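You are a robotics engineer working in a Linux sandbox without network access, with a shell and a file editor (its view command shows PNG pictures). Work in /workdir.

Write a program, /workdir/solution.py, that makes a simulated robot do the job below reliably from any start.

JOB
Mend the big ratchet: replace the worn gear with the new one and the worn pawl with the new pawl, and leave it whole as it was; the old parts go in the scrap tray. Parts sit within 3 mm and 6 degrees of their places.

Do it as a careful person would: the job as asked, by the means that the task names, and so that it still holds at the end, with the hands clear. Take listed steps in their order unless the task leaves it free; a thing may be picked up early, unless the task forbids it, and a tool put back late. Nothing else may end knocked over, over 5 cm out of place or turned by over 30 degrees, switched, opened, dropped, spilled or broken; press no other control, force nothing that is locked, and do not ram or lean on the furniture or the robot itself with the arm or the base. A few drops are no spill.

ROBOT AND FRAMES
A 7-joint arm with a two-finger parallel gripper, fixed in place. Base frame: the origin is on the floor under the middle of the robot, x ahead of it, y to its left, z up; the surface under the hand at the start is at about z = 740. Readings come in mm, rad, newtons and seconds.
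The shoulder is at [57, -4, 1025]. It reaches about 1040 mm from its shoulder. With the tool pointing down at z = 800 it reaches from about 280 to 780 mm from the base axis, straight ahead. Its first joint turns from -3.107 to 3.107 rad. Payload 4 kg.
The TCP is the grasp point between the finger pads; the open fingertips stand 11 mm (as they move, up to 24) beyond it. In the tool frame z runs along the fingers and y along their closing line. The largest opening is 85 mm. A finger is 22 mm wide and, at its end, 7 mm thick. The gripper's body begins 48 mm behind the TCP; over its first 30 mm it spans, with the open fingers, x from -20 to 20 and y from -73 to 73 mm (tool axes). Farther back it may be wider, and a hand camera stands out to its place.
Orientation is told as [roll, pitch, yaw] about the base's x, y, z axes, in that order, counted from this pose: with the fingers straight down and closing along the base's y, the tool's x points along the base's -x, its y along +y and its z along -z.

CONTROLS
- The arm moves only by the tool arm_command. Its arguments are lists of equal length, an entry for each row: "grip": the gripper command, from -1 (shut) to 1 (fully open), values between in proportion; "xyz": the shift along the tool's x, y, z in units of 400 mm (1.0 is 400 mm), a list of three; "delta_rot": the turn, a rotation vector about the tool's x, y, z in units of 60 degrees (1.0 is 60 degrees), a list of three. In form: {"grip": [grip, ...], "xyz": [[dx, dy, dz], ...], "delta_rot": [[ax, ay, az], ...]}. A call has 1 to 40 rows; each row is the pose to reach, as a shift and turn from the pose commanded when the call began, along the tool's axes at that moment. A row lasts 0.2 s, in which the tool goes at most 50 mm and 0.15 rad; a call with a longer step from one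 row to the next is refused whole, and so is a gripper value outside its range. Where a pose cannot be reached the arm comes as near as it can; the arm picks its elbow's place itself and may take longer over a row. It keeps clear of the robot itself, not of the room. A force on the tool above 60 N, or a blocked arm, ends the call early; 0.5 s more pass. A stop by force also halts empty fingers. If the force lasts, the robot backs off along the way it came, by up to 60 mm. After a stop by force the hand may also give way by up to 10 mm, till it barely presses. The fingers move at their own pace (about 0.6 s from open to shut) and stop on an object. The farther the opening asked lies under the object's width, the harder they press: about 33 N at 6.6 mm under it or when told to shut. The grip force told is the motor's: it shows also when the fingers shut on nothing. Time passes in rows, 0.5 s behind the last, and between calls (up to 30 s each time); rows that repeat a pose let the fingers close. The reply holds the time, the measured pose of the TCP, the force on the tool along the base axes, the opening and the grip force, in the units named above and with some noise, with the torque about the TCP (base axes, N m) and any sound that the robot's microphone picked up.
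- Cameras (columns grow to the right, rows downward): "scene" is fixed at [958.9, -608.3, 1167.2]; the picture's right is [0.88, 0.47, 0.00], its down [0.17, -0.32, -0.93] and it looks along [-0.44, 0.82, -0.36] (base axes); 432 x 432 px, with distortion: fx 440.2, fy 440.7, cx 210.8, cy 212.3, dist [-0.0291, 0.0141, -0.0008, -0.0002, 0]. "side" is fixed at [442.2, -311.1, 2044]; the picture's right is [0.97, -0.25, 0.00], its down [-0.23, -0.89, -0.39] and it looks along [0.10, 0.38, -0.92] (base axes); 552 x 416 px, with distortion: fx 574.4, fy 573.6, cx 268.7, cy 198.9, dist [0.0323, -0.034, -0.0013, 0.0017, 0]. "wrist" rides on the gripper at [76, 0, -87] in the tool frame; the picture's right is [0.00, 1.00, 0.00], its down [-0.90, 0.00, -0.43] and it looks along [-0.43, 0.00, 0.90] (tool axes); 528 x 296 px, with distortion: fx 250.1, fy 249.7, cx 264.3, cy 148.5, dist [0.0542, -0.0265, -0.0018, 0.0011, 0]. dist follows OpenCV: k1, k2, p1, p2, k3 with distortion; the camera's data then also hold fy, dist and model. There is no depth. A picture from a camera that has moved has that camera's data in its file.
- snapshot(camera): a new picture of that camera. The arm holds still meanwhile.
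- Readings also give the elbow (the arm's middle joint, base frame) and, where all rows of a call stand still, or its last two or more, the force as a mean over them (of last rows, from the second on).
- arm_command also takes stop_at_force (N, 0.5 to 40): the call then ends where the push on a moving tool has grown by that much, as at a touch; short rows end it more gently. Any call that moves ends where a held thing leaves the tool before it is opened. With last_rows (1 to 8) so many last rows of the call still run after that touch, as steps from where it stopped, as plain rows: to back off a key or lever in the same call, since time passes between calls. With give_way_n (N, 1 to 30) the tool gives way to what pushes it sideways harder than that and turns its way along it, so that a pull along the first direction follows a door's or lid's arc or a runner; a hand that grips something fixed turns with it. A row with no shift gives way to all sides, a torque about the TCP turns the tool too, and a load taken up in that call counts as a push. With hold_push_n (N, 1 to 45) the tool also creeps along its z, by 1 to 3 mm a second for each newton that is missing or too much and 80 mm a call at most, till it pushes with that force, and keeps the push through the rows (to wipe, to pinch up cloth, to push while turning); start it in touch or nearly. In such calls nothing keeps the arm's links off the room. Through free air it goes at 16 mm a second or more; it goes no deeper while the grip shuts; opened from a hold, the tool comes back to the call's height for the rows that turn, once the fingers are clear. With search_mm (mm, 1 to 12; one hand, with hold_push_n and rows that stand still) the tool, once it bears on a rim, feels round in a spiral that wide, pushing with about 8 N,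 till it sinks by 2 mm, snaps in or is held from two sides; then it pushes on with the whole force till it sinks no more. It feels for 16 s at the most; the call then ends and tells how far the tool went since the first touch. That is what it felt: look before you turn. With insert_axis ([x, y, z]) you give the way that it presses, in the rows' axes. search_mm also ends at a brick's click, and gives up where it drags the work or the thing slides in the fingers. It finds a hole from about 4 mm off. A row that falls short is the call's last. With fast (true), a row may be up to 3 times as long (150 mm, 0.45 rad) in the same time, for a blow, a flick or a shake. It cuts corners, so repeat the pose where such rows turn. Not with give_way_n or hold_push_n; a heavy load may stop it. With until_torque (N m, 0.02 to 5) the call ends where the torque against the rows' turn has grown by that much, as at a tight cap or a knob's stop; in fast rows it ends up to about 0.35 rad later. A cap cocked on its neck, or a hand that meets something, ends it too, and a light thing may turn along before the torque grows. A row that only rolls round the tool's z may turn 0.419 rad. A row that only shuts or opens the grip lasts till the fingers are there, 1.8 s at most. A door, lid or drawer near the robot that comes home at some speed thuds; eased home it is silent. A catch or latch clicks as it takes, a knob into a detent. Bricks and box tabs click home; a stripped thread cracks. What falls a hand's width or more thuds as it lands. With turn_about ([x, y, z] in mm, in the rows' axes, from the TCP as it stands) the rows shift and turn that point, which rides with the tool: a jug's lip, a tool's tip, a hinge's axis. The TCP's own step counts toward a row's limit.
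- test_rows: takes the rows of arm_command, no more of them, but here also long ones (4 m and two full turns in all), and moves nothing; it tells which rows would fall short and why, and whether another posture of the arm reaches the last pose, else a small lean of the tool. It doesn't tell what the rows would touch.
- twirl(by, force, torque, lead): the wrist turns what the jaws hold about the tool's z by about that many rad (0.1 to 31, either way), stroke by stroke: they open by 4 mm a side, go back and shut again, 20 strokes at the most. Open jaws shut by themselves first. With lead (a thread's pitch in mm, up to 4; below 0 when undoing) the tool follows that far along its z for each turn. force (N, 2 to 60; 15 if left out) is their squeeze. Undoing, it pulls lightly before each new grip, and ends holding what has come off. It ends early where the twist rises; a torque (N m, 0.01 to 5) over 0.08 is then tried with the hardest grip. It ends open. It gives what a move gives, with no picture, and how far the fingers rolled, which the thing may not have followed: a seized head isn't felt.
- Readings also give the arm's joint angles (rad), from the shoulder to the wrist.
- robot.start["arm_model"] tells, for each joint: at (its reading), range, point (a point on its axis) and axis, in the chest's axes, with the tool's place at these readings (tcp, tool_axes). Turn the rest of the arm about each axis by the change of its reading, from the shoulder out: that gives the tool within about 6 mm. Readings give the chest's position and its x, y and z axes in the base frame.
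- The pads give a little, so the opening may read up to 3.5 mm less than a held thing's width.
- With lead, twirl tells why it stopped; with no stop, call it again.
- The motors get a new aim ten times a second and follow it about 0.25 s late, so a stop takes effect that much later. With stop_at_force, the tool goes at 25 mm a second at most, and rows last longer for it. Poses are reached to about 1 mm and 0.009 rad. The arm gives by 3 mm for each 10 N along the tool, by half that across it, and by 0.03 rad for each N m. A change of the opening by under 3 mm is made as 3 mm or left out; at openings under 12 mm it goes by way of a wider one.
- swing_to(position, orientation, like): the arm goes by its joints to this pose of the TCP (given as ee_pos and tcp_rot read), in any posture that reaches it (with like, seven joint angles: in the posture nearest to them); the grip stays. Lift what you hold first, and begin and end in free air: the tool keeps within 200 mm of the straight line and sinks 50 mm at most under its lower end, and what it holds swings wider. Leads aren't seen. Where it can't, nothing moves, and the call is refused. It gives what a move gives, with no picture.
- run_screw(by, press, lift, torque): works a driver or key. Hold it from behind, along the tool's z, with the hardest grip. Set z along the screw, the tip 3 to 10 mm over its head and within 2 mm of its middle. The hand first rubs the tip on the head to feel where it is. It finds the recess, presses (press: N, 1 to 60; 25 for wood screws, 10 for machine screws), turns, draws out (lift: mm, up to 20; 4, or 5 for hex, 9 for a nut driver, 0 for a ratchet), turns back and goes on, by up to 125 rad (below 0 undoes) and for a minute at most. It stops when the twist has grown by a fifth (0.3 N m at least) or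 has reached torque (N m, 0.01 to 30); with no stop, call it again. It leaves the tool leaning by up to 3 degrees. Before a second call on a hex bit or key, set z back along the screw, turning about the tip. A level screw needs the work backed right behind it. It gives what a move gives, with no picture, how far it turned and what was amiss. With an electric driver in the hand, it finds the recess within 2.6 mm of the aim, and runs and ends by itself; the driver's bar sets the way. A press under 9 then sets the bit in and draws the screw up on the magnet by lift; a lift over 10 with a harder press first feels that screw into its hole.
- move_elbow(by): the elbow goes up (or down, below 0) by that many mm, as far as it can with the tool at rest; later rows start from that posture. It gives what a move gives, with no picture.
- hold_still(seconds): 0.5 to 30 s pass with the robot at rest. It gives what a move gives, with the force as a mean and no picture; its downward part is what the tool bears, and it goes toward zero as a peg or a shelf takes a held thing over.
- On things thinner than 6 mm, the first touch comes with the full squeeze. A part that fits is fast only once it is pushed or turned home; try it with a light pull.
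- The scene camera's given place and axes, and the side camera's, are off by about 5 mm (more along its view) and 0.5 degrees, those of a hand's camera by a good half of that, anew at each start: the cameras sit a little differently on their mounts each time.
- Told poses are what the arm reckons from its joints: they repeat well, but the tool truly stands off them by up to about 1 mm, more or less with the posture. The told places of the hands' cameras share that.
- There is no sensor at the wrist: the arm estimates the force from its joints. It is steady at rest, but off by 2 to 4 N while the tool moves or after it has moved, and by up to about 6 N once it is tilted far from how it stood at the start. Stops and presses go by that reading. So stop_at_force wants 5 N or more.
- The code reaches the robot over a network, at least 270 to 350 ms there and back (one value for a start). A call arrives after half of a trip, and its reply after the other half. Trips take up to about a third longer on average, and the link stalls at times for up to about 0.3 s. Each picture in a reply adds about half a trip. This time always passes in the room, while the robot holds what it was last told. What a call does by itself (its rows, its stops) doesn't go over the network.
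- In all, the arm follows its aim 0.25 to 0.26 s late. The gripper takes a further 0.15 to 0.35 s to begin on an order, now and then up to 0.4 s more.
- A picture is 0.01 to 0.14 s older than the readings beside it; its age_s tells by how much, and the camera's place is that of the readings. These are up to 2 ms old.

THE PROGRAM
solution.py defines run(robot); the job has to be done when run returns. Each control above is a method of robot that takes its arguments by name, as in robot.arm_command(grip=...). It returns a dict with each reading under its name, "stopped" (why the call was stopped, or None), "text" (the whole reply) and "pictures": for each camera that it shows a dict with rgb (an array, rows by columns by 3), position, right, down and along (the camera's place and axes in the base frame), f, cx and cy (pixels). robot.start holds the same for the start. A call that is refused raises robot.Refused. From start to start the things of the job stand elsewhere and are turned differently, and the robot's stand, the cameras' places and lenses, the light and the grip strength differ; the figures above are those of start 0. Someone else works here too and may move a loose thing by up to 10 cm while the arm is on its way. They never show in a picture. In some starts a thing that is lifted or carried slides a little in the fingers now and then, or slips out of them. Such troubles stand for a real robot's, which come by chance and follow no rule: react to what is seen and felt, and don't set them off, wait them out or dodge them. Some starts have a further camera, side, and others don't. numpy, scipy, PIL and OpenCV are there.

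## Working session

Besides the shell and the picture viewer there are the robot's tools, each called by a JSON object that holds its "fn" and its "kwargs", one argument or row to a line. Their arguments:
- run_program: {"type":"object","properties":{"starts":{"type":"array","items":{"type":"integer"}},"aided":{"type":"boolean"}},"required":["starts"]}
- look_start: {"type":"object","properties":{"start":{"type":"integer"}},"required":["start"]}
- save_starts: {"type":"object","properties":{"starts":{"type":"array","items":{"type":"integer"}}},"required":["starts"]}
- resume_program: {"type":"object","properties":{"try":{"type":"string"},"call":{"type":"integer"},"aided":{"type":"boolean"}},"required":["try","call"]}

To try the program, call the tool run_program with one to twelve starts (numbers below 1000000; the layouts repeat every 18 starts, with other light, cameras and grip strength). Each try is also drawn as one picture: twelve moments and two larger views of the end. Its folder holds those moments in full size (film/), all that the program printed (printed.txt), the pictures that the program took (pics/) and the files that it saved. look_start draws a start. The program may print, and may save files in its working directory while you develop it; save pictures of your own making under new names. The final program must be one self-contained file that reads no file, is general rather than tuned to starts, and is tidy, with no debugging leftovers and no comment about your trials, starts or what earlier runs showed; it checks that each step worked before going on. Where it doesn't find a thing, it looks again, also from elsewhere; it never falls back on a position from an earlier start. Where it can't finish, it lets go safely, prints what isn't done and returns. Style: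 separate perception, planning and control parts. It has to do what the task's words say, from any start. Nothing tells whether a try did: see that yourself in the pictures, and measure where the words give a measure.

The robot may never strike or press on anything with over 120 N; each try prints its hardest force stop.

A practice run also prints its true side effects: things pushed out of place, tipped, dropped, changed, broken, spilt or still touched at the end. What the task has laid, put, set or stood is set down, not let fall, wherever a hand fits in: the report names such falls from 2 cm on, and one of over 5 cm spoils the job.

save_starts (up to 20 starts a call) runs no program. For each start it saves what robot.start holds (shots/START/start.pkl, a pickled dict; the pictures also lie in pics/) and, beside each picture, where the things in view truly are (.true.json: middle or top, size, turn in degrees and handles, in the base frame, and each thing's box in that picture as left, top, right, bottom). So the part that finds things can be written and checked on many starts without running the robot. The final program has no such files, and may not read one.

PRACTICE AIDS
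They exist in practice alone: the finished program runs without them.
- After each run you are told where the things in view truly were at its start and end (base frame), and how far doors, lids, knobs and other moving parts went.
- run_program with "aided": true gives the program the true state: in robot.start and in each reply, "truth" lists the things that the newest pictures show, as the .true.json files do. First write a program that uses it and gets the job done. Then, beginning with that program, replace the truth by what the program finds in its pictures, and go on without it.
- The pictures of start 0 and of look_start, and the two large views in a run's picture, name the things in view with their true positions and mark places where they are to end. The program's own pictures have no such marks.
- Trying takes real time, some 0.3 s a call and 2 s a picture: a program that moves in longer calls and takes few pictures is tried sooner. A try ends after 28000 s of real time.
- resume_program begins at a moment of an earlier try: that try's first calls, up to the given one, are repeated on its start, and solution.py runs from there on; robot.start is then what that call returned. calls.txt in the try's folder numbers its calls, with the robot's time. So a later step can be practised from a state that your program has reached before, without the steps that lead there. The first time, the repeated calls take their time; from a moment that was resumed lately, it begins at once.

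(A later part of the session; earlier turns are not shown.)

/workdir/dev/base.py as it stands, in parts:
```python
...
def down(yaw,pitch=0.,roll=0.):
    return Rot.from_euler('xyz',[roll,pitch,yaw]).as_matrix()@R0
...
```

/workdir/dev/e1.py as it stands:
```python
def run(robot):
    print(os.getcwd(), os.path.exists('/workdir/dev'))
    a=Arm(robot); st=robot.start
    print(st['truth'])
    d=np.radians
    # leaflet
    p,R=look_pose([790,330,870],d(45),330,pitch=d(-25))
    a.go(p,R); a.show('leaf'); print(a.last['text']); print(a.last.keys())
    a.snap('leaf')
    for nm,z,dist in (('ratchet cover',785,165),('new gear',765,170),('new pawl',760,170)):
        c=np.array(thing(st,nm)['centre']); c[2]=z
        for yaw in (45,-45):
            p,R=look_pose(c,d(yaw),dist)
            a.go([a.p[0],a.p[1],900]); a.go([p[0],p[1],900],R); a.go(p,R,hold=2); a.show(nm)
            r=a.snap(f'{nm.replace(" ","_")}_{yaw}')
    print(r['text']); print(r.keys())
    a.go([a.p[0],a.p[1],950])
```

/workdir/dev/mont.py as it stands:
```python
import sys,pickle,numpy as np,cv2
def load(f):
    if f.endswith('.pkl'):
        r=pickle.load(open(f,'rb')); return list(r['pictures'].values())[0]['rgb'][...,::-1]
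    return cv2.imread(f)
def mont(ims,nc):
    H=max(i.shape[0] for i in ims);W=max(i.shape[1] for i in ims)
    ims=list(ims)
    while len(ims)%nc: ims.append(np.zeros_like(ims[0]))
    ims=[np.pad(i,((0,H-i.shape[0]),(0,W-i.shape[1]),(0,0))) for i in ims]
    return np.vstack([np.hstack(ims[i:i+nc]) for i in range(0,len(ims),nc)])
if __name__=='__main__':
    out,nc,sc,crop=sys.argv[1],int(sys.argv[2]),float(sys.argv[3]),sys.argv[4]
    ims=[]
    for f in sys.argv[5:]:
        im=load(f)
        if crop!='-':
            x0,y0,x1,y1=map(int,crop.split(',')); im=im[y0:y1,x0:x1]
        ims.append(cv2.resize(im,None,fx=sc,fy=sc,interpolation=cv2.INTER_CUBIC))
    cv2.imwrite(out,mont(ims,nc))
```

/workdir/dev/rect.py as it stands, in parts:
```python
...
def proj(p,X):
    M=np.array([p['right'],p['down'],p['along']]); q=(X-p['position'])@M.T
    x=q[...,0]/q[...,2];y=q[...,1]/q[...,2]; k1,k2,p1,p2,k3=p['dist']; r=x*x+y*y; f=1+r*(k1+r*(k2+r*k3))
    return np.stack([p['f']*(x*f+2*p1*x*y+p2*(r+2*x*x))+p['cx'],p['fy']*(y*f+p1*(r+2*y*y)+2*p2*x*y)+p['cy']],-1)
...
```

View /workdir/a.png

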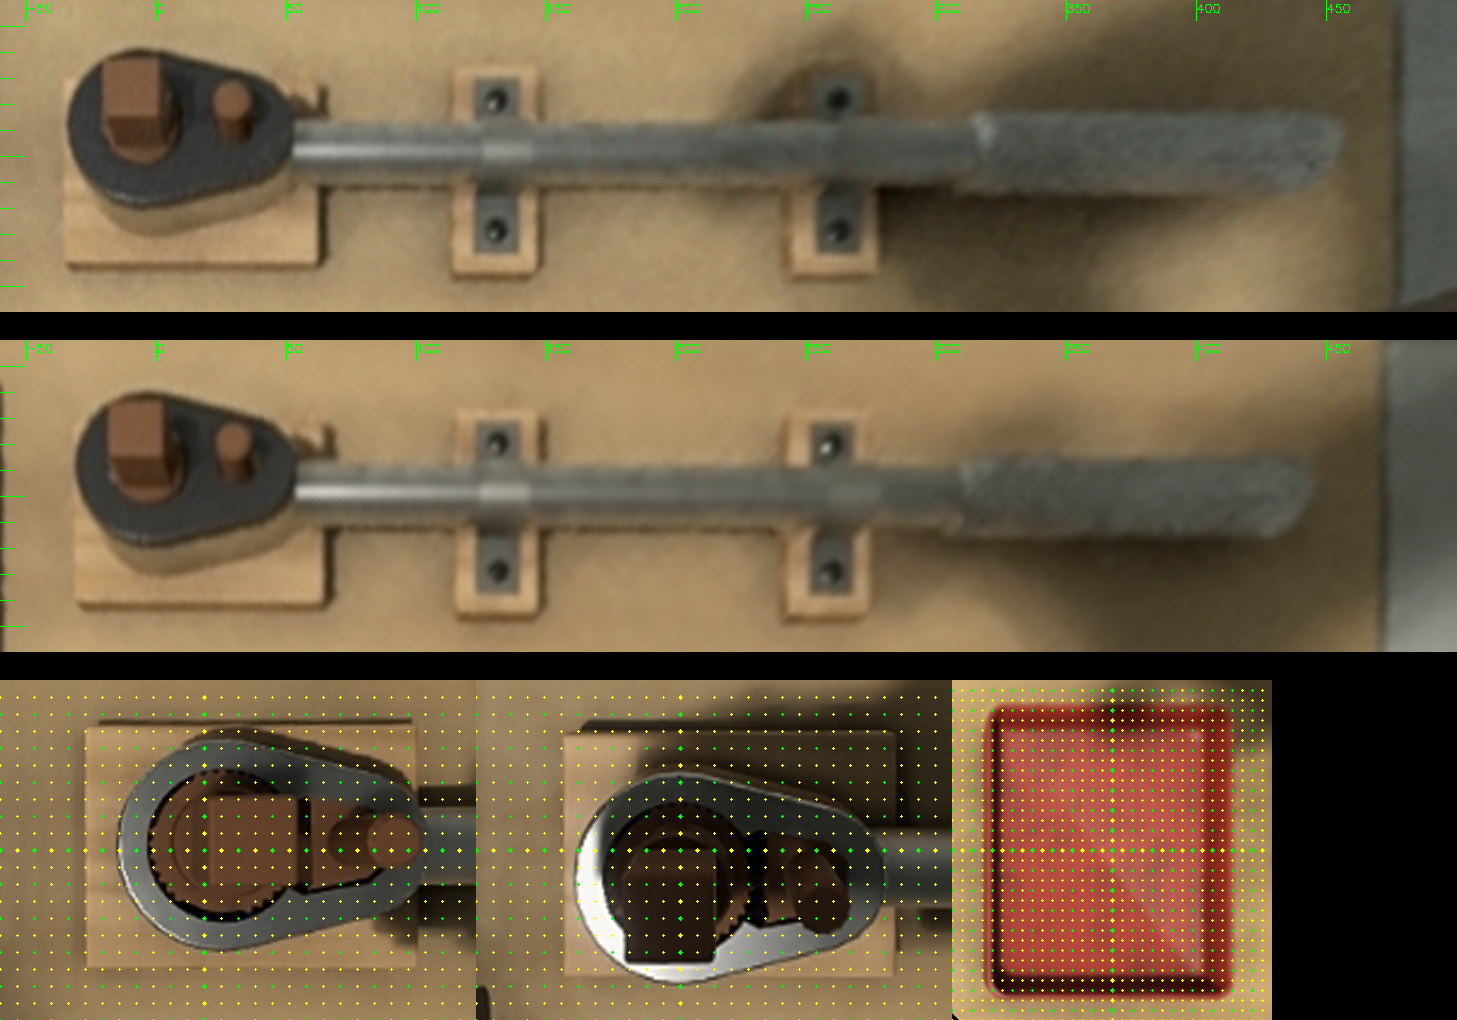

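```bash
mkdir -p /workdir/src; cd /workdir; cat > src/s0_head.py <<'E'
"""Mend the big ratchet: swap its worn gear and pawl for the new ones and close it again.

The order is that of the leaflet: cover, gear and pawl out; pawl, gear and cover in.
Lengths are in mm and angles in rad. A pose is a 4 x 4 matrix in the base frame.
The parts of this file: geometry, perception, planning, control, and the job itself.
"""
from dataclasses import dataclass

import cv2
import numpy as np
from scipy import ndimage
from scipy.spatial import cKDTree
from scipy.spatial.transform import Rotation

E
cat > src/s1_geometry.py <<'E'

# ======================================================================================
# Geometry: poses, the hand, and the shapes of the things
# ======================================================================================

UP = np.array([0.0, 0.0, 1.0])
FINGERS_DOWN = np.diag([-1.0, 1.0, -1.0])
CAMERA_IN_TOOL = np.array([76.0, 0.0, -87.0])
FULL_OPENING = 85.0
BENCH_HEIGHT = 740.0        # as told; the job measures it by touch

# In the ratchet's frame the origin is on the bench under the gear, x along the handle.
POCKET_FLOOR = 17.0
HOUSING_TOP = 36.0
COVER_THICKNESS = 8.0
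PAWL_OFFSET = 33.0
TRAY_FLOOR = 4.0


def pose(position=(0.0, 0.0, 0.0), yaw=0.0, pitch=0.0, roll=0.0):
    result = np.eye(4)
    result[:3, :3] = Rotation.from_euler("xyz", [roll, pitch, yaw]).as_matrix()
    result[:3, 3] = position
    return result


def tool_pose(position, yaw, pitch=0.0, roll=0.0):
    """The pose of the TCP, with the angles counted from fingers straight down."""
    result = pose(position, yaw, pitch, roll)
    result[:3, :3] = result[:3, :3] @ FINGERS_DOWN
    return result


def twisted(start, twist):
    """A pose shifted by twist[:3] and turned about its origin by twist[3:], in base axes."""
    result = start.copy()
    result[:3, :3] = Rotation.from_rotvec(twist[3:]).as_matrix() @ start[:3, :3]
    result[:3, 3] += twist[:3]
    return result


def raised(start, by):
    return pose(by * UP) @ start


def at_height(start, z):
    return raised(start, z - start[2, 3])


def apply(frame, points):
    return np.asarray(points, float) @ frame[:3, :3].T + frame[:3, 3]


def yaw_of(frame):
    """The turn about the vertical, read from the y axis, which a tool's pitch leaves level."""
    return float(np.arctan2(-frame[0, 1], frame[1, 1]))


def tilt_of(frame):
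    return float(np.arccos(np.clip(frame[2, 2], -1.0, 1.0)))


def wrapped(angle):
    return (angle + np.pi) % (2 * np.pi) - np.pi


def heading(angle):
    return np.array([np.cos(angle), np.sin(angle), 0.0])


def gap(one, other):
    """The level distance between two poses."""
    return float(np.linalg.norm(one[:2, 3] - other[:2, 3]))


def finger_reach(opening):
    """How far the fingertips stand beyond the TCP; they swing on parallel links."""
    link, spread = 57.5, 37.0
    swing = spread - (FULL_OPENING - opening) / 2
    return 11.7 + np.sqrt(link ** 2 - swing ** 2) - np.sqrt(link ** 2 - spread ** 2)


def finger_boxes(opening):
    """Pads, knuckles and links as (lowest corner, highest corner) in the tool frame."""
    half, tip = opening / 2, finger_reach(opening)
    one_side = [((-11, half, tip - 39), (11, half + 7.5, tip)),
                ((-8, half, tip - 39), (8, half + 13, tip - 14)),
                ((-14, half - 3, tip - 62), (14, half + 26, tip - 33)),
                ((-20, 0, -78), (20, half + 36, tip - 57))]
    mirror = np.array([1, -1, 1])
    return [(np.array(a) * flip, np.array(b) * flip) for a, b in one_side for flip in (1, mirror)]


def box_points(corner, opposite, spacing):
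    axes = [np.linspace(a, b, int(abs(b - a) / spacing) + 2) for a, b in zip(corner, opposite)]
    return np.stack(np.meshgrid(*axes), -1).reshape(-1, 3)


def hand_points(opening):
    """Points that fill the fingers, the gripper's body and the camera, in the tool frame."""
    body = [((-38, -38, -170), (38, 38, -78)), ((50, -22, -180), (100, 22, -68))]
    return np.vstack([box_points(a, b, 7.0) for a, b in finger_boxes(opening)]
                     + [box_points(a, b, 16.0) for a, b in body])


def circle(radius, x=0.0, corners=40):
    angles = np.linspace(0, 2 * np.pi, corners, endpoint=False)
    return np.column_stack([x + radius * np.cos(angles), radius * np.sin(angles)])


def rectangle(x_low, x_high, half_width):
    return mirrored([(x_high, half_width), (x_low, half_width)])


def mirrored(upper_half):
    """A counter-clockwise outline from its half above the x axis, given from right to left."""
    half = np.array(upper_half, float)
    return np.vstack([half, half[::-1] * [1, -1]])


def hull(*outlines):
    return cv2.convexHull(np.vstack(outlines).astype(np.float32))[:, 0].astype(float)


def along_outline(outline, spacing):
    """Evenly spaced points of a closed outline, with its direction there."""
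    sides = np.roll(outline, -1, 0) - outline
    lengths = np.linalg.norm(sides, axis=1)
    starts = np.cumsum(lengths) - lengths
    count = max(8, int(lengths.sum() / spacing))
    way = (np.arange(count) + 0.5) * lengths.sum() / count
    side = np.searchsorted(starts, way) - 1
    directions = sides[side] / lengths[side, None]
    return outline[side] + directions * (way - starts[side])[:, None], directions


def on_level(points, z):
    return np.column_stack([points, np.full(len(points), float(z))])


def inside(outline, points):
    contour = outline.astype(np.float32)
    return np.array([cv2.pointPolygonTest(contour, (x, y), False) > 0
                     for x, y in points.tolist()], bool)


@dataclass
class Prism:
    """An upright convex block; holes are outlines in its top and bottom."""
    outline: np.ndarray
    low: float
    high: float
    colour: str
    holes: tuple = ()

    def side_normals(self):
        sides = np.roll(self.outline, -1, 0) - self.outline
        return on_level(sides[:, ::-1] * [1, -1] / np.linalg.norm(sides, axis=1)[:, None], 0)

    def hides(self, points, eye):
        """Which lines of sight from the points to the eye pass through the block."""
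        normals = np.vstack([self.side_normals(), UP, -UP])
        limits = np.r_[np.sum(normals[:-2, :2] * self.outline, 1), self.high, -self.low] - 0.25
        beyond = points @ normals.T - limits
        rate = (eye - points) @ normals.T
        rate[np.abs(rate) < 1e-9] = 1e-9
        crossing = -beyond / rate
        enters = np.where(rate < 0, crossing, 0.0).max(1)
        leaves = np.where(rate > 0, crossing, 1.0).min(1)
        return np.maximum(enters, 0.0) < leaves

    def face_points(self, spacing):
        """Points on all faces, and the outward normals there."""
        low, high = self.outline.min(0), self.outline.max(0)
        grid = np.mgrid[low[0] + spacing / 2:high[0]:spacing, low[1] + spacing / 2:high[1]:spacing]
        flat = grid.reshape(2, -1).T
        flat = flat[inside(self.outline, flat)]
        for hole in self.holes:
            flat = flat[~inside(hole, flat)]
        points = [on_level(flat, self.high), on_level(flat, self.low)]
        normals = [np.tile(UP, (len(flat), 1)), np.tile(-UP, (len(flat), 1))]
        rim, directions = along_outline(self.outline, spacing)
        for z in self.levels(spacing):
            points.append(on_level(rim, z))
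            normals.append(on_level(directions[:, ::-1] * [1, -1], 0))
        return np.vstack(points), np.vstack(normals)

    def rim_points(self, spacing):
        """Points on the level edges, and the directions of the edges there."""
        rims = [(self.outline, self.high), (self.outline, self.low)]
        rims += [(hole, z) for hole in self.holes for z in (self.high, self.low)]
        samples = [(along_outline(outline, spacing), z) for outline, z in rims]
        return (np.vstack([on_level(points, z) for (points, _), z in samples]),
                np.vstack([on_level(directions, 0) for (_, directions), _ in samples]))

    def flank_points(self, eye, spacing):
        """Points on the upright edges that bound the block as seen from the eye."""
        facing = np.sum(self.side_normals()[:, :2] * (eye[:2] - self.outline), 1) > 0
        corners = self.outline[facing != np.roll(facing, 1)]
        return np.vstack([on_level(corners, z) for z in self.levels(spacing)])

    def levels(self, spacing):
        count = max(1, int((self.high - self.low) / spacing))
        return self.low + (np.arange(count) + 0.5) * (self.high - self.low) / count

    def placed(self, x, z):
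        shift = np.array([x, 0.0])
        return Prism(self.outline + shift, self.low + z, self.high + z, self.colour,
                     tuple(hole + shift for hole in self.holes))


class Shape:
    """A rigid thing made of prisms, with sample points on its edges and faces."""

    def __init__(self, prisms, spacing=1.5):
        self.prisms, self.spacing = prisms, spacing
        rims = [prism.rim_points(spacing) for prism in prisms]
        faces = [prism.face_points(1.5 * spacing) for prism in prisms]
        self.rims, self.rim_directions = (np.vstack(part) for part in zip(*rims))
        self.faces, self.normals = (np.vstack(part) for part in zip(*faces))
        self.colours = np.concatenate([[prism.colour] * len(points)
                                       for prism, (points, _) in zip(prisms, faces)])
        self.height = max(prism.high for prism in prisms)

    def in_sight(self, points, eye):
        return ~np.any([prism.hides(points, eye) for prism in self.prisms], axis=0)

    def edges_seen(self, placed, eye):
        """The edge points that an eye sees and their directions, in the shape's frame."""
        eye = apply(np.linalg.inv(placed), eye)
        flanks = np.vstack([prism.flank_points(eye, self.spacing) for prism in self.prisms])
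        points = np.vstack([self.rims, flanks])
        directions = np.vstack([self.rim_directions, np.tile(UP, (len(flanks), 1))])
        seen = self.in_sight(points, eye)
        return points[seen], directions[seen]

    def faces_seen(self, placed, eye):
        """Face points whose colour can be foretold: points, colours and apparent areas.

        Steel looks grey only where it mirrors the room; elsewhere it mirrors the bench.
        """
        eye = apply(np.linalg.inv(placed), eye)
        rays = (eye - self.faces) / np.linalg.norm(eye - self.faces, axis=1)[:, None]
        facing = np.sum(rays * self.normals, 1)
        mirrored_up = (2 * facing[:, None] * self.normals - rays) @ placed[2, :3]
        told = (facing > 0.1) & (self.colours != "wood")
        told &= (self.colours != "grey") | (mirrored_up > 0.2)
        told[told] = self.in_sight(self.faces[told], eye)
        return self.faces[told], self.colours[told], facing[told]


def gear_prisms(colour):
    return [Prism(circle(18.3), 0, 19, colour), Prism(circle(13.9), 19, 27, colour),
            Prism(rectangle(-9.4, 9.4, 9.4), 27, 50, colour)]


def pawl_prisms(colour):
    body = mirrored([(9.4, 4.1), (4.0, 9.0), (-11.0, 12.0)])
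    return [Prism(body, 0, 19, colour), Prism(circle(5.8, corners=20), 19, 43, colour)]


HEAD_OUTLINE = hull(circle(27.3), circle(18.3, 35.0))
POCKET_OUTLINE = mirrored([(42.9, 4.6), (37.4, 9.5), (20.6, 12.6)]
                          + [19.7 * heading(a)[:2] for a in np.linspace(0.55, 3.07, 20)])
COVER_PRISM = Prism(HEAD_OUTLINE, 0, COVER_THICKNESS, "grey",
                    (circle(14.6), circle(7.4, PAWL_OFFSET, 24)))
BLOCK_PRISM = Prism(rectangle(-34.5, 62.5, 35.5), 0, 12, "wood")
HOUSING_PRISM = Prism(HEAD_OUTLINE, 12, HOUSING_TOP, "grey", (POCKET_OUTLINE,))
HANDLE_PRISMS = [Prism(rectangle(54, 310, 11), 13, 35, "grey"),
                 Prism(rectangle(310, 442, 14), 10, 38, "grey"),
                 Prism(rectangle(114, 146, 40), 0, 22, "wood"),
                 Prism(rectangle(244, 276, 40), 0, 22, "wood")]


def closed_head_prisms(colour):
    square, pin = gear_prisms(colour)[2], pawl_prisms(colour)[1]
    return [BLOCK_PRISM, HOUSING_PRISM, COVER_PRISM.placed(0, HOUSING_TOP),
            square.placed(0, POCKET_FLOOR), pin.placed(PAWL_OFFSET, POCKET_FLOOR)]


WORN_HEAD = Shape(closed_head_prisms("rust"))
MENDED_HEAD = Shape(closed_head_prisms("grey"))
EMPTY_HEAD = Shape([BLOCK_PRISM, HOUSING_PRISM])
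RATCHET = Shape([BLOCK_PRISM, HOUSING_PRISM] + HANDLE_PRISMS, 4.0)
TRAY = Shape([Prism(rectangle(-61.5, 61.5, 74), 0, 32, "red")], 5.0)

E
cat > src/s2_perception.py <<'E'

# ======================================================================================
# Perception: colour classes, and fitting the shapes to pictures
# ======================================================================================

# Log colour ratios (red to green, green to blue) counted from those of the bench's wood.
# They change little with shadow, exposure or a camera's colour cast.
PALETTE = {"wood": (0.01, 0.01), "grey": (-0.18, -0.31), "cloth": (-0.2, -0.05),
           "rust": (0.25, 0.02), "red": (0.7, -0.25)}


def colour_shares(rgb):
    """For each colour of the palette, how much each pixel has of it (0 to 1)."""
    logs = np.log(cv2.GaussianBlur(rgb.astype(np.float32), (0, 0), 0.9) + 5.0)
    warmth, yellowness = logs[..., 0] - logs[..., 1], logs[..., 1] - logs[..., 2]
    wood = (warmth > 0.03) & (warmth < 0.3) & (yellowness > 0.2) & (logs[..., 1] > 3.8)
    reference = [np.median(ratio[wood]) if wood.sum() > 500 else usual
                 for ratio, usual in ((warmth, 0.15), (yellowness, 0.35))]
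    distances = np.stack([np.hypot(warmth - reference[0] - a, yellowness - reference[1] - b)
                          for a, b in PALETTE.values()])
    distances[list(PALETTE).index("cloth")] += 0.04
    weights = np.exp((distances.min(0) - distances) / 0.04)
    return dict(zip(PALETTE, (weights / weights.sum(0)).astype(np.float32)))


def sample(image, pixels):
    """An image's values at any array of (column, row) places, interpolated."""
    flat = pixels.reshape(-1, 2).astype(np.float32)
    width = 4096
    padded = np.zeros((-(-max(len(flat), 1) // width) * width, 2), np.float32)
    padded[:len(flat)] = flat
    values = cv2.remap(image, padded.reshape(-1, width, 2), None, cv2.INTER_LINEAR)
    return values.reshape(len(padded), -1)[:len(flat)].reshape(pixels.shape[:-1] + image.shape[2:])


class View:
    """One picture with its camera, its colours and its edges.

    mount is a twist in the camera's axes that corrects its told pose. It is shared by all
    views of a camera. tool and opening, if given, tell where the fingers cover the picture.
    """

    def __init__(self, picture, mount, tool=None, opening=None):
        self.told = np.eye(4)
        self.told[:3] = np.column_stack([picture[key] for key in
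                                         ("right", "down", "along", "position")])
        self.mount, self.tool = mount, tool
        self.focal = np.array([picture["f"], picture.get("fy", picture["f"])], float)
        self.centre = np.array([picture["cx"], picture["cy"]], float)
        self.distortion = np.array(picture.get("dist", np.zeros(5)), float)
        self.colours = colour_shares(picture["rgb"])
        self.measure_edges(picture["rgb"])
        self.usable = np.zeros(picture["rgb"].shape[:2], np.float32)
        self.usable[2:-2, 2:-2] = 1
        if tool is not None:
            self.mask_fingers(opening)

    def measure_edges(self, rgb):
        logs = cv2.GaussianBlur(np.log(rgb.astype(np.float32) + 16.0), (0, 0), 0.7)
        red, green, blue = cv2.split(logs)
        channels = cv2.merge([logs.mean(2), 1.5 * (red - green), 1.5 * (green - blue)])
        self.slope_x = cv2.Scharr(channels, cv2.CV_32F, 1, 0) / 32
        self.slope_y = cv2.Scharr(channels, cv2.CV_32F, 0, 1) / 32
        xx, yy = (self.slope_x ** 2).sum(2), (self.slope_y ** 2).sum(2)
        xy = (self.slope_x * self.slope_y).sum(2)
        # The edges' directions as doubled angles, so that their polarity does not count.
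        field = cv2.merge([xx - yy, 2 * xy]) / (xx + yy + 0.04 ** 2)[..., None]
        self.edge_field = cv2.GaussianBlur(field, (0, 0), 0.8)

    def mask_fingers(self, opening):
        for corner, opposite in finger_boxes(opening):
            pixels, ahead = self.project(apply(self.tool, box_points(corner, opposite, 6.0)))
            if ahead.sum() > 2:
                cv2.fillConvexPoly(self.usable, cv2.convexHull(pixels[ahead].astype(np.int32)), 0)
        self.usable = cv2.erode(self.usable, np.ones((5, 5), np.uint8))

    def frame(self, mount=None):
        return self.told @ twisted(np.eye(4), self.mount if mount is None else mount)

    @property
    def eye(self):
        return self.frame()[:3, 3]

    def project(self, points, mount=None):
        """The pixels of points, and which of the points lie in front of the lens."""
        local = apply(np.linalg.inv(self.frame(mount)), points)
        flat = local[..., :2] / np.maximum(local[..., 2:], 1.0)
        ahead = (local[..., 2] > 1.0) & (np.abs(flat).max(-1) < 1.4)
        x, y = np.moveaxis(np.clip(flat, -1.4, 1.4), -1, 0)
        k1, k2, p1, p2, k3 = self.distortion
        r2 = x * x + y * y
        radial = 1 + np.minimum(r2, 2.0) * (k1 + np.minimum(r2, 2.0) * (k2 + r2 * k3))
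        bent = np.stack([x * radial + 2 * p1 * x * y + p2 * (r2 + 2 * x * x),
                         y * radial + p1 * (r2 + 2 * y * y) + 2 * p2 * x * y], -1)
        return bent * self.focal + self.centre, ahead

    def shows(self, points):
        pixels, ahead = self.project(points)
        return ahead & (sample(self.usable, pixels) > 0.9)

    def point_at(self, pixel, z):
        """The point at height z that a pixel shows."""
        flat = (np.array([[pixel]], float) - self.centre) / self.focal
        ray = self.frame()[:3, :3] @ np.r_[cv2.undistortPoints(flat, np.eye(3),
                                                               self.distortion)[0, 0], 1.0]
        return self.eye + ray * (z - self.eye[2]) / min(ray[2], -1e-3)

    def blobs(self, colour, z, smallest, largest):
        """Patches of a colour taken to lie at height z, as (middle, area in square mm)."""
        mask = (self.colours[colour] * self.usable > 0.5).astype(np.uint8)
        mask = cv2.morphologyEx(mask, cv2.MORPH_CLOSE, np.ones((3, 3), np.uint8))
        _, _, stats, middles = cv2.connectedComponentsWithStats(mask)
        found = []
        for pixels, middle in zip(stats[1:, cv2.CC_STAT_AREA], middles[1:]):
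            if pixels >= 6:
                point, right, below = (self.point_at(middle + step, z)
                                       for step in ((0, 0), (1, 0), (0, 1)))
                area = pixels * abs(np.cross(right - point, below - point)[2])
                if smallest <= area <= largest:
                    found.append((point, area))
        return found

    def edges_of(self, shape, placed):
        """A shape's edge points in this picture: own frame, pixels, unit normals."""
        points, directions = shape.edges_seen(placed, self.eye)
        pixels = self.project(apply(placed, points))[0]
        tangents = self.project(apply(placed, points + 0.1 * directions))[0] - pixels
        lengths = np.linalg.norm(tangents, axis=1)
        keep = self.shows(apply(placed, points)) & (lengths > 0.35 * np.median(lengths))
        return points[keep], pixels[keep], (tangents[:, ::-1] * [1, -1])[keep] / lengths[keep, None]

    def nearest_edges(self, pixels, normals, reach):
        """Along each normal, the offset (px) of the likeliest edge and the trust in it."""
        steps = np.arange(-reach - 1, reach + 1.01, 0.5)
        places = pixels[:, None] + steps[None, :, None] * normals[:, None]
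        slope_x, slope_y = sample(self.slope_x, places), sample(self.slope_y, places)
        nx, ny = normals[:, 0, None, None], normals[:, 1, None, None]
        across = np.linalg.norm(slope_x * nx + slope_y * ny, axis=2)
        along = np.linalg.norm(slope_x * ny - slope_y * nx, axis=2)
        before, middle, after = across[:, :-2], across[:, 1:-1], across[:, 2:]
        peaks = (middle >= before) & (middle > after) & (middle > 1.2 * along[:, 1:-1])
        strength = peaks * middle ** 2 / (middle ** 2 + 0.04 ** 2)
        best = np.argmax(strength * np.exp(-(steps[1:-1] / reach) ** 2), axis=1)
        before, middle, after, strength = (values[np.arange(len(best)), best]
                                           for values in (before, middle, after, strength))
        between = 0.25 * (after - before) / np.maximum(2 * middle - before - after, 1e-6)
        return steps[1:-1][best] + np.clip(between, -0.5, 0.5), strength


def match_scores(shape, placed, views, shifts):
    """How well a shape's edges and colours match the views, for each shift of its pose."""
    edge_sum, colour_sum = np.zeros(len(shifts)), np.zeros(len(shifts))
    edge_count = colour_area = 0.0
    for view in views:
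        points, pixels, normals = view.edges_of(shape, placed)
        field = sample(view.edge_field, shifted_pixels(view, apply(placed, points), shifts))
        doubled = np.column_stack([normals[:, 0] ** 2 - normals[:, 1] ** 2,
                                   2 * normals[:, 0] * normals[:, 1]])
        edge_sum += np.einsum("snk,nk->s", field, doubled)
        edge_count += len(points)
        points, colours, areas = shape.faces_seen(placed, view.eye)
        points = apply(placed, points)
        shown = view.shows(points)
        for colour in np.unique(colours[shown]):
            chosen = shown & (colours == colour)
            shares = sample(view.colours[colour], shifted_pixels(view, points[chosen], shifts))
            colour_sum += shares @ areas[chosen]
            colour_area += areas[chosen].sum()
    return edge_sum / max(edge_count, 40.0), colour_sum / max(colour_area, 15.0)


def shifted_pixels(view, points, shifts):
    pixels = view.project(points)[0]
    rates = np.stack([view.project(points + step)[0] - pixels for step in np.eye(3)])
    return pixels.astype(np.float32) + np.tensordot(shifts.astype(np.float32),
                                                    rates.astype(np.float32), 1)


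@dataclass
class Fit:
    """A pose found for a shape, and how well edges and colours bear it out (0 to 1)."""
    pose: np.ndarray
    edges: float
    colour: float

    @property
    def score(self):
        return self.edges + 0.5 * self.colour


def rated(shape, placed, views):
    edges, colour = match_scores(shape, placed, views, np.zeros((1, 3)))
    return Fit(placed, float(edges[0]), float(colour[0]))


def level_shifts(radius, step):
    line = np.arange(-np.ceil(radius / step), np.ceil(radius / step) + 1) * step
    shifts = on_level(np.stack(np.meshgrid(line, line), -1).reshape(-1, 2), 0)
    return shifts[np.linalg.norm(shifts, axis=1) <= radius + 0.01]


def search(shape, guesses, views, shifts):
    """The best shift for each guessed pose, the best matches first."""
    fits = []
    for guess in guesses:
        edges, colour = match_scores(shape, guess, views, shifts)
        best = int(np.argmax(edges + 0.5 * colour))
        fits.append(Fit(pose(shifts[best]) @ guess, float(edges[best]), float(colour[best])))
    return sorted(fits, key=lambda fit: -fit.score)


ON_A_LEVEL = np.array([10.0, 10.0, 0.0, 0.0, 0.0, 0.3])
MOUNT_PLAY = np.array([3.0, 3.0, 3.0, 0.005, 0.005, 0.005])


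def align(sightings, start, play, mount_play=np.zeros(6), reaches=(3.0, 2.0, 1.5, 1.5)):
    """Move a pose, and the camera's mount if it has play, until the edges lie on the pictures'.

    sightings are pairs of a shape and a view. The plays are the expected errors of the six
    parts of each twist; a part without play stays as it is. Returns the pose and the mount.
    """
    plays = np.r_[play, mount_play]
    free = np.flatnonzero(plays)
    state = np.r_[np.zeros(6), sightings[0][1].mount]
    for reach in reaches:
        placed = twisted(start, state[:6])
        rows, misses, weights = [np.diag(1 / plays[free])], [-state[free] / plays[free]], []
        for shape, view in sightings:
            points, _, normals = view.edges_of(shape, placed)

            def pixels_at(values):
                return view.project(apply(twisted(start, values[:6]), points), values[6:])[0]

            pixels = pixels_at(state)
            offsets, trust = view.nearest_edges(pixels, normals, reach)
            rates = np.column_stack([
                np.sum((pixels_at(state + 0.01 * plays * (np.arange(12) == i)) - pixels) * normals, 1)
                / (0.01 * plays[i]) for i in free])
            weights = np.sqrt(trust / (1 + (2 * offsets / reach) ** 2))
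            rows.append(rates * weights[:, None])
            misses.append(offsets * weights)
        state[free] += np.linalg.lstsq(np.vstack(rows), np.concatenate(misses), rcond=None)[0]
    return twisted(start, state[:6]), state[6:]


def refined(shape, start, views, play=ON_A_LEVEL):
    return rated(shape, align([(shape, view) for view in views], start, play)[0], views)


def locate(shape, guesses, views, shifts, play=ON_A_LEVEL, tries=3):
    """The best fit of a shape near any of the guessed poses."""
    rough = search(shape, guesses, views, shifts)[:tries]
    return max((refined(shape, fit.pose, views, play) for fit in rough), key=lambda fit: fit.score)


def turns_of(start, count, sweep=2 * np.pi):
    """A pose turned about the vertical through its origin, in even steps."""
    return [twisted(start, np.r_[np.zeros(5), sweep * i / count]) for i in range(count)]

E
cat > dev/lib.py <<'E'
import sys,pickle,glob,os,time
_src=''.join(open(f).read() for f in sorted(glob.glob('/workdir/src/s*.py')))
exec(compile(_src,'all.py','exec'),globals())
sys.path.insert(0,'/workdir/dev')
from mont import mont
np.set_printoptions(precision=2,suppress=True,linewidth=160)
def tool_from_pic(p):
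    c=np.eye(4); c[:3]=np.column_stack([p[k] for k in ('right','down','along','position')])
    s,co=0.4312,0.9023
    m=np.eye(4); m[:3]=np.column_stack([[0,1,0],[-co,0,-s],[-s,0,co],CAMERA_IN_TOOL])
    return c@np.linalg.inv(m)
def loadview(f,mount,opening=85):
    r=pickle.load(open(f,'rb')); p=r['pictures']['wrist']
    v=View(p,mount,r.get('tool',tool_from_pic(p)),r.get('open',opening)); v.rgb=p['rgb']; v.truth={t['name']:t for t in r.get('truth',[]) if 'centre' in t}; v.rec=r
    return v
def overlay(v,items,sc=4,half=60,centre=None,gain=1.3,mask=True):
    im=(255*(v.rgb[...,::-1]/255.)**(1/gain)).astype(np.uint8)
    if mask:
        e=(v.usable>0.5)&(cv2.erode(v.usable,np.ones((3,3),np.uint8))<0.5); im[e]=(255,100,0)
    pts=[v.edges_of(s,T)[1] for s,T in items]
    if half is None: x0=y0=0; crop=im
    else:
        if centre is None: centre=pts[0].mean(0) if len(pts[0]) else np.array([264,148])
        x0=int(np.clip(centre[0]-half,0,528-2*half)); y0=int(np.clip(centre[1]-half,0,296-2*half)); crop=im[y0:y0+2*half,x0:x0+2*half]
    crop=cv2.resize(crop,None,fx=sc,fy=sc,interpolation=cv2.INTER_CUBIC)
    for P in pts:
        for p in P: cv2.circle(crop,(int(round((p[0]-x0+.5)*sc-.5)),int(round((p[1]-y0+.5)*sc-.5))),1 if sc>2.5 else 0,(0,255,0),-1)
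    return crop
def desc(T): return '[%.1f %.1f %.1f] yaw %.1f tilt %.1f'%(*T[:3,3],np.degrees(yaw_of(T)),np.degrees(tilt_of(T)))
E
cat > dev/t1.py <<'E'
from lib import *
mount=np.zeros(6)
V=[loadview(f,mount) for f in sorted(glob.glob('runs/002_start0/ratchet*.pkl'))]
E=[loadview(f,mount) for f in sorted(glob.glob('runs/004_start0/empty*.pkl'))]
t=time.time()
f=locate(WORN_HEAD,turns_of(pose([475,170,740]),36),V[:1],level_shifts(16,2)); print(desc(f.pose),f.edges,f.colour,time.time()-t)
for name,S in (('closed',[(WORN_HEAD,v) for v in V]),('empty',[(EMPTY_HEAD,v) for v in E]),('all',[(WORN_HEAD,v) for v in V]+[(EMPTY_HEAD,v) for v in E])):
    mount[:]=0; t=time.time()
    T,m=align(S,f.pose,ON_A_LEVEL,MOUNT_PLAY,(8,6,4,3,2,1.5,1.5)); print(name,desc(T),m[:3],np.degrees(m[3:]),time.time()-t)
mount[:]=m
for s,v in S:
    g=refined(s,T,[v]); print(desc(g.pose),round(g.edges,2),round(g.colour,2))
PAWL=Shape(pawl_prisms('grey'),1.0); GEAR=Shape(gear_prisms('grey'),1.3); COVER=Shape([COVER_PRISM])
ims=[overlay(V[0],[(WORN_HEAD,T)],3,70),overlay(V[1],[(WORN_HEAD,T)],3,70),overlay(E[2],[(EMPTY_HEAD,T)],3,70)]
for fs,sh,c in ((glob.glob('runs/002_start0/new_pawl*.pkl')+glob.glob('runs/005_start0/np_-*.pkl'),PAWL,[556,206,740]),(glob.glob('runs/002_start0/new_gear*.pkl')+glob.glob('runs/005_start0/ng_-*.pkl'),GEAR,[502,450,740]),(['runs/004_start0/parked_-45.pkl'],COVER,[545,325,740])):
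    for k,fn in enumerate(fs):
        v=loadview(fn,mount); t=time.time()
        g=locate(sh,turns_of(pose(c),36),[v],level_shifts(16,1.5)); print(fn,desc(g.pose),round(g.edges,2),round(g.colour,2),round(time.time()-t,2))
        if k in (0,2): ims.append(overlay(v,[(sh,g.pose)],6,35) if sh is not COVER else overlay(v,[(sh,g.pose)],3,70))
v=loadview('runs/005_start0/new_gear_over.pkl',mount,19); ims.append(overlay(v,[(GEAR,pose([470,173,781],-.785))],2.1,100))
cv2.imwrite('a.png',mont(ims,3))
E
python3 dev/t1.py
```

```text
[471.4 173.1 740.0] yaw -44.3 tilt 0.0 0.6927536041030702 0.9121370737344927 0.43819499015808105
closed [469.4 172.8 740.0] yaw -44.9 tilt 0.0 [-1.56 -0.86 -0.94] [ 0.07 -0.03  0.  ] 0.0902402400970459
empty [469.1 172.9 740.0] yaw -44.1 tilt 0.0 [-4.29 -2.79  0.32] [-0.76  1.08 -0.53] 0.11565494537353516
all [469.4 173.0 740.0] yaw -44.7 tilt 0.0 [-2.39 -0.99 -0.1 ] [ 0.01  0.33 -0.11] 0.23044323921203613
[469.6 172.9 740.0] yaw -44.6 tilt 0.0 0.7 0.91
[469.4 173.0 740.0] yaw -44.7 tilt 0.0 0.72 0.91
[469.4 173.0 740.0] yaw -44.6 tilt 0.0 0.75 0.93
[469.8 172.5 740.0] yaw -44.7 tilt 0.0 0.68 0.98
[469.3 173.2 740.0] yaw -44.8 tilt 0.0 0.71 0.95
[468.8 173.3 740.0] yaw -44.8 tilt 0.0 0.74 0.95
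runs/002_start0/new_pawl_-45.pkl [551.5 202.2 740.0] yaw -147.6 tilt 0.0 0.6 0.78 0.15
runs/002_start0/new_pawl_45.pkl [551.6 201.9 740.0] yaw -143.5 tilt 0.0 0.61 0.85 0.15
runs/005_start0/np_-45.pkl [551.4 202.3 740.0] yaw -145.5 tilt 0.0 0.66 0.95 0.14
runs/005_start0/np_-135.pkl [551.4 201.7 740.0] yaw -143.8 tilt 0.0 0.62 0.93 0.14
runs/002_start0/new_gear_45.pkl [507.3 456.2 740.0] yaw 76.3 tilt 0.0 0.56 0.94 0.22
runs/002_start0/new_gear_-45.pkl [507.6 455.9 740.0] yaw 76.1 tilt 0.0 0.57 0.94 0.21
runs/005_start0/ng_-13.pkl [507.4 455.9 740.0] yaw 79.3 tilt 0.0 0.63 0.96 0.19
runs/005_start0/ng_-193.pkl [507.6 454.9 740.0] yaw 78.0 tilt 0.0 0.57 0.88 0.22
runs/005_start0/ng_-103.pkl [506.8 455.4 740.0] yaw -101.5 tilt 0.0 0.56 0.97 0.23
runs/004_start0/parked_-45.pkl [540.4 330.4 740.0] yaw -44.6 tilt 0.0 0.89 0.94 0.19
```

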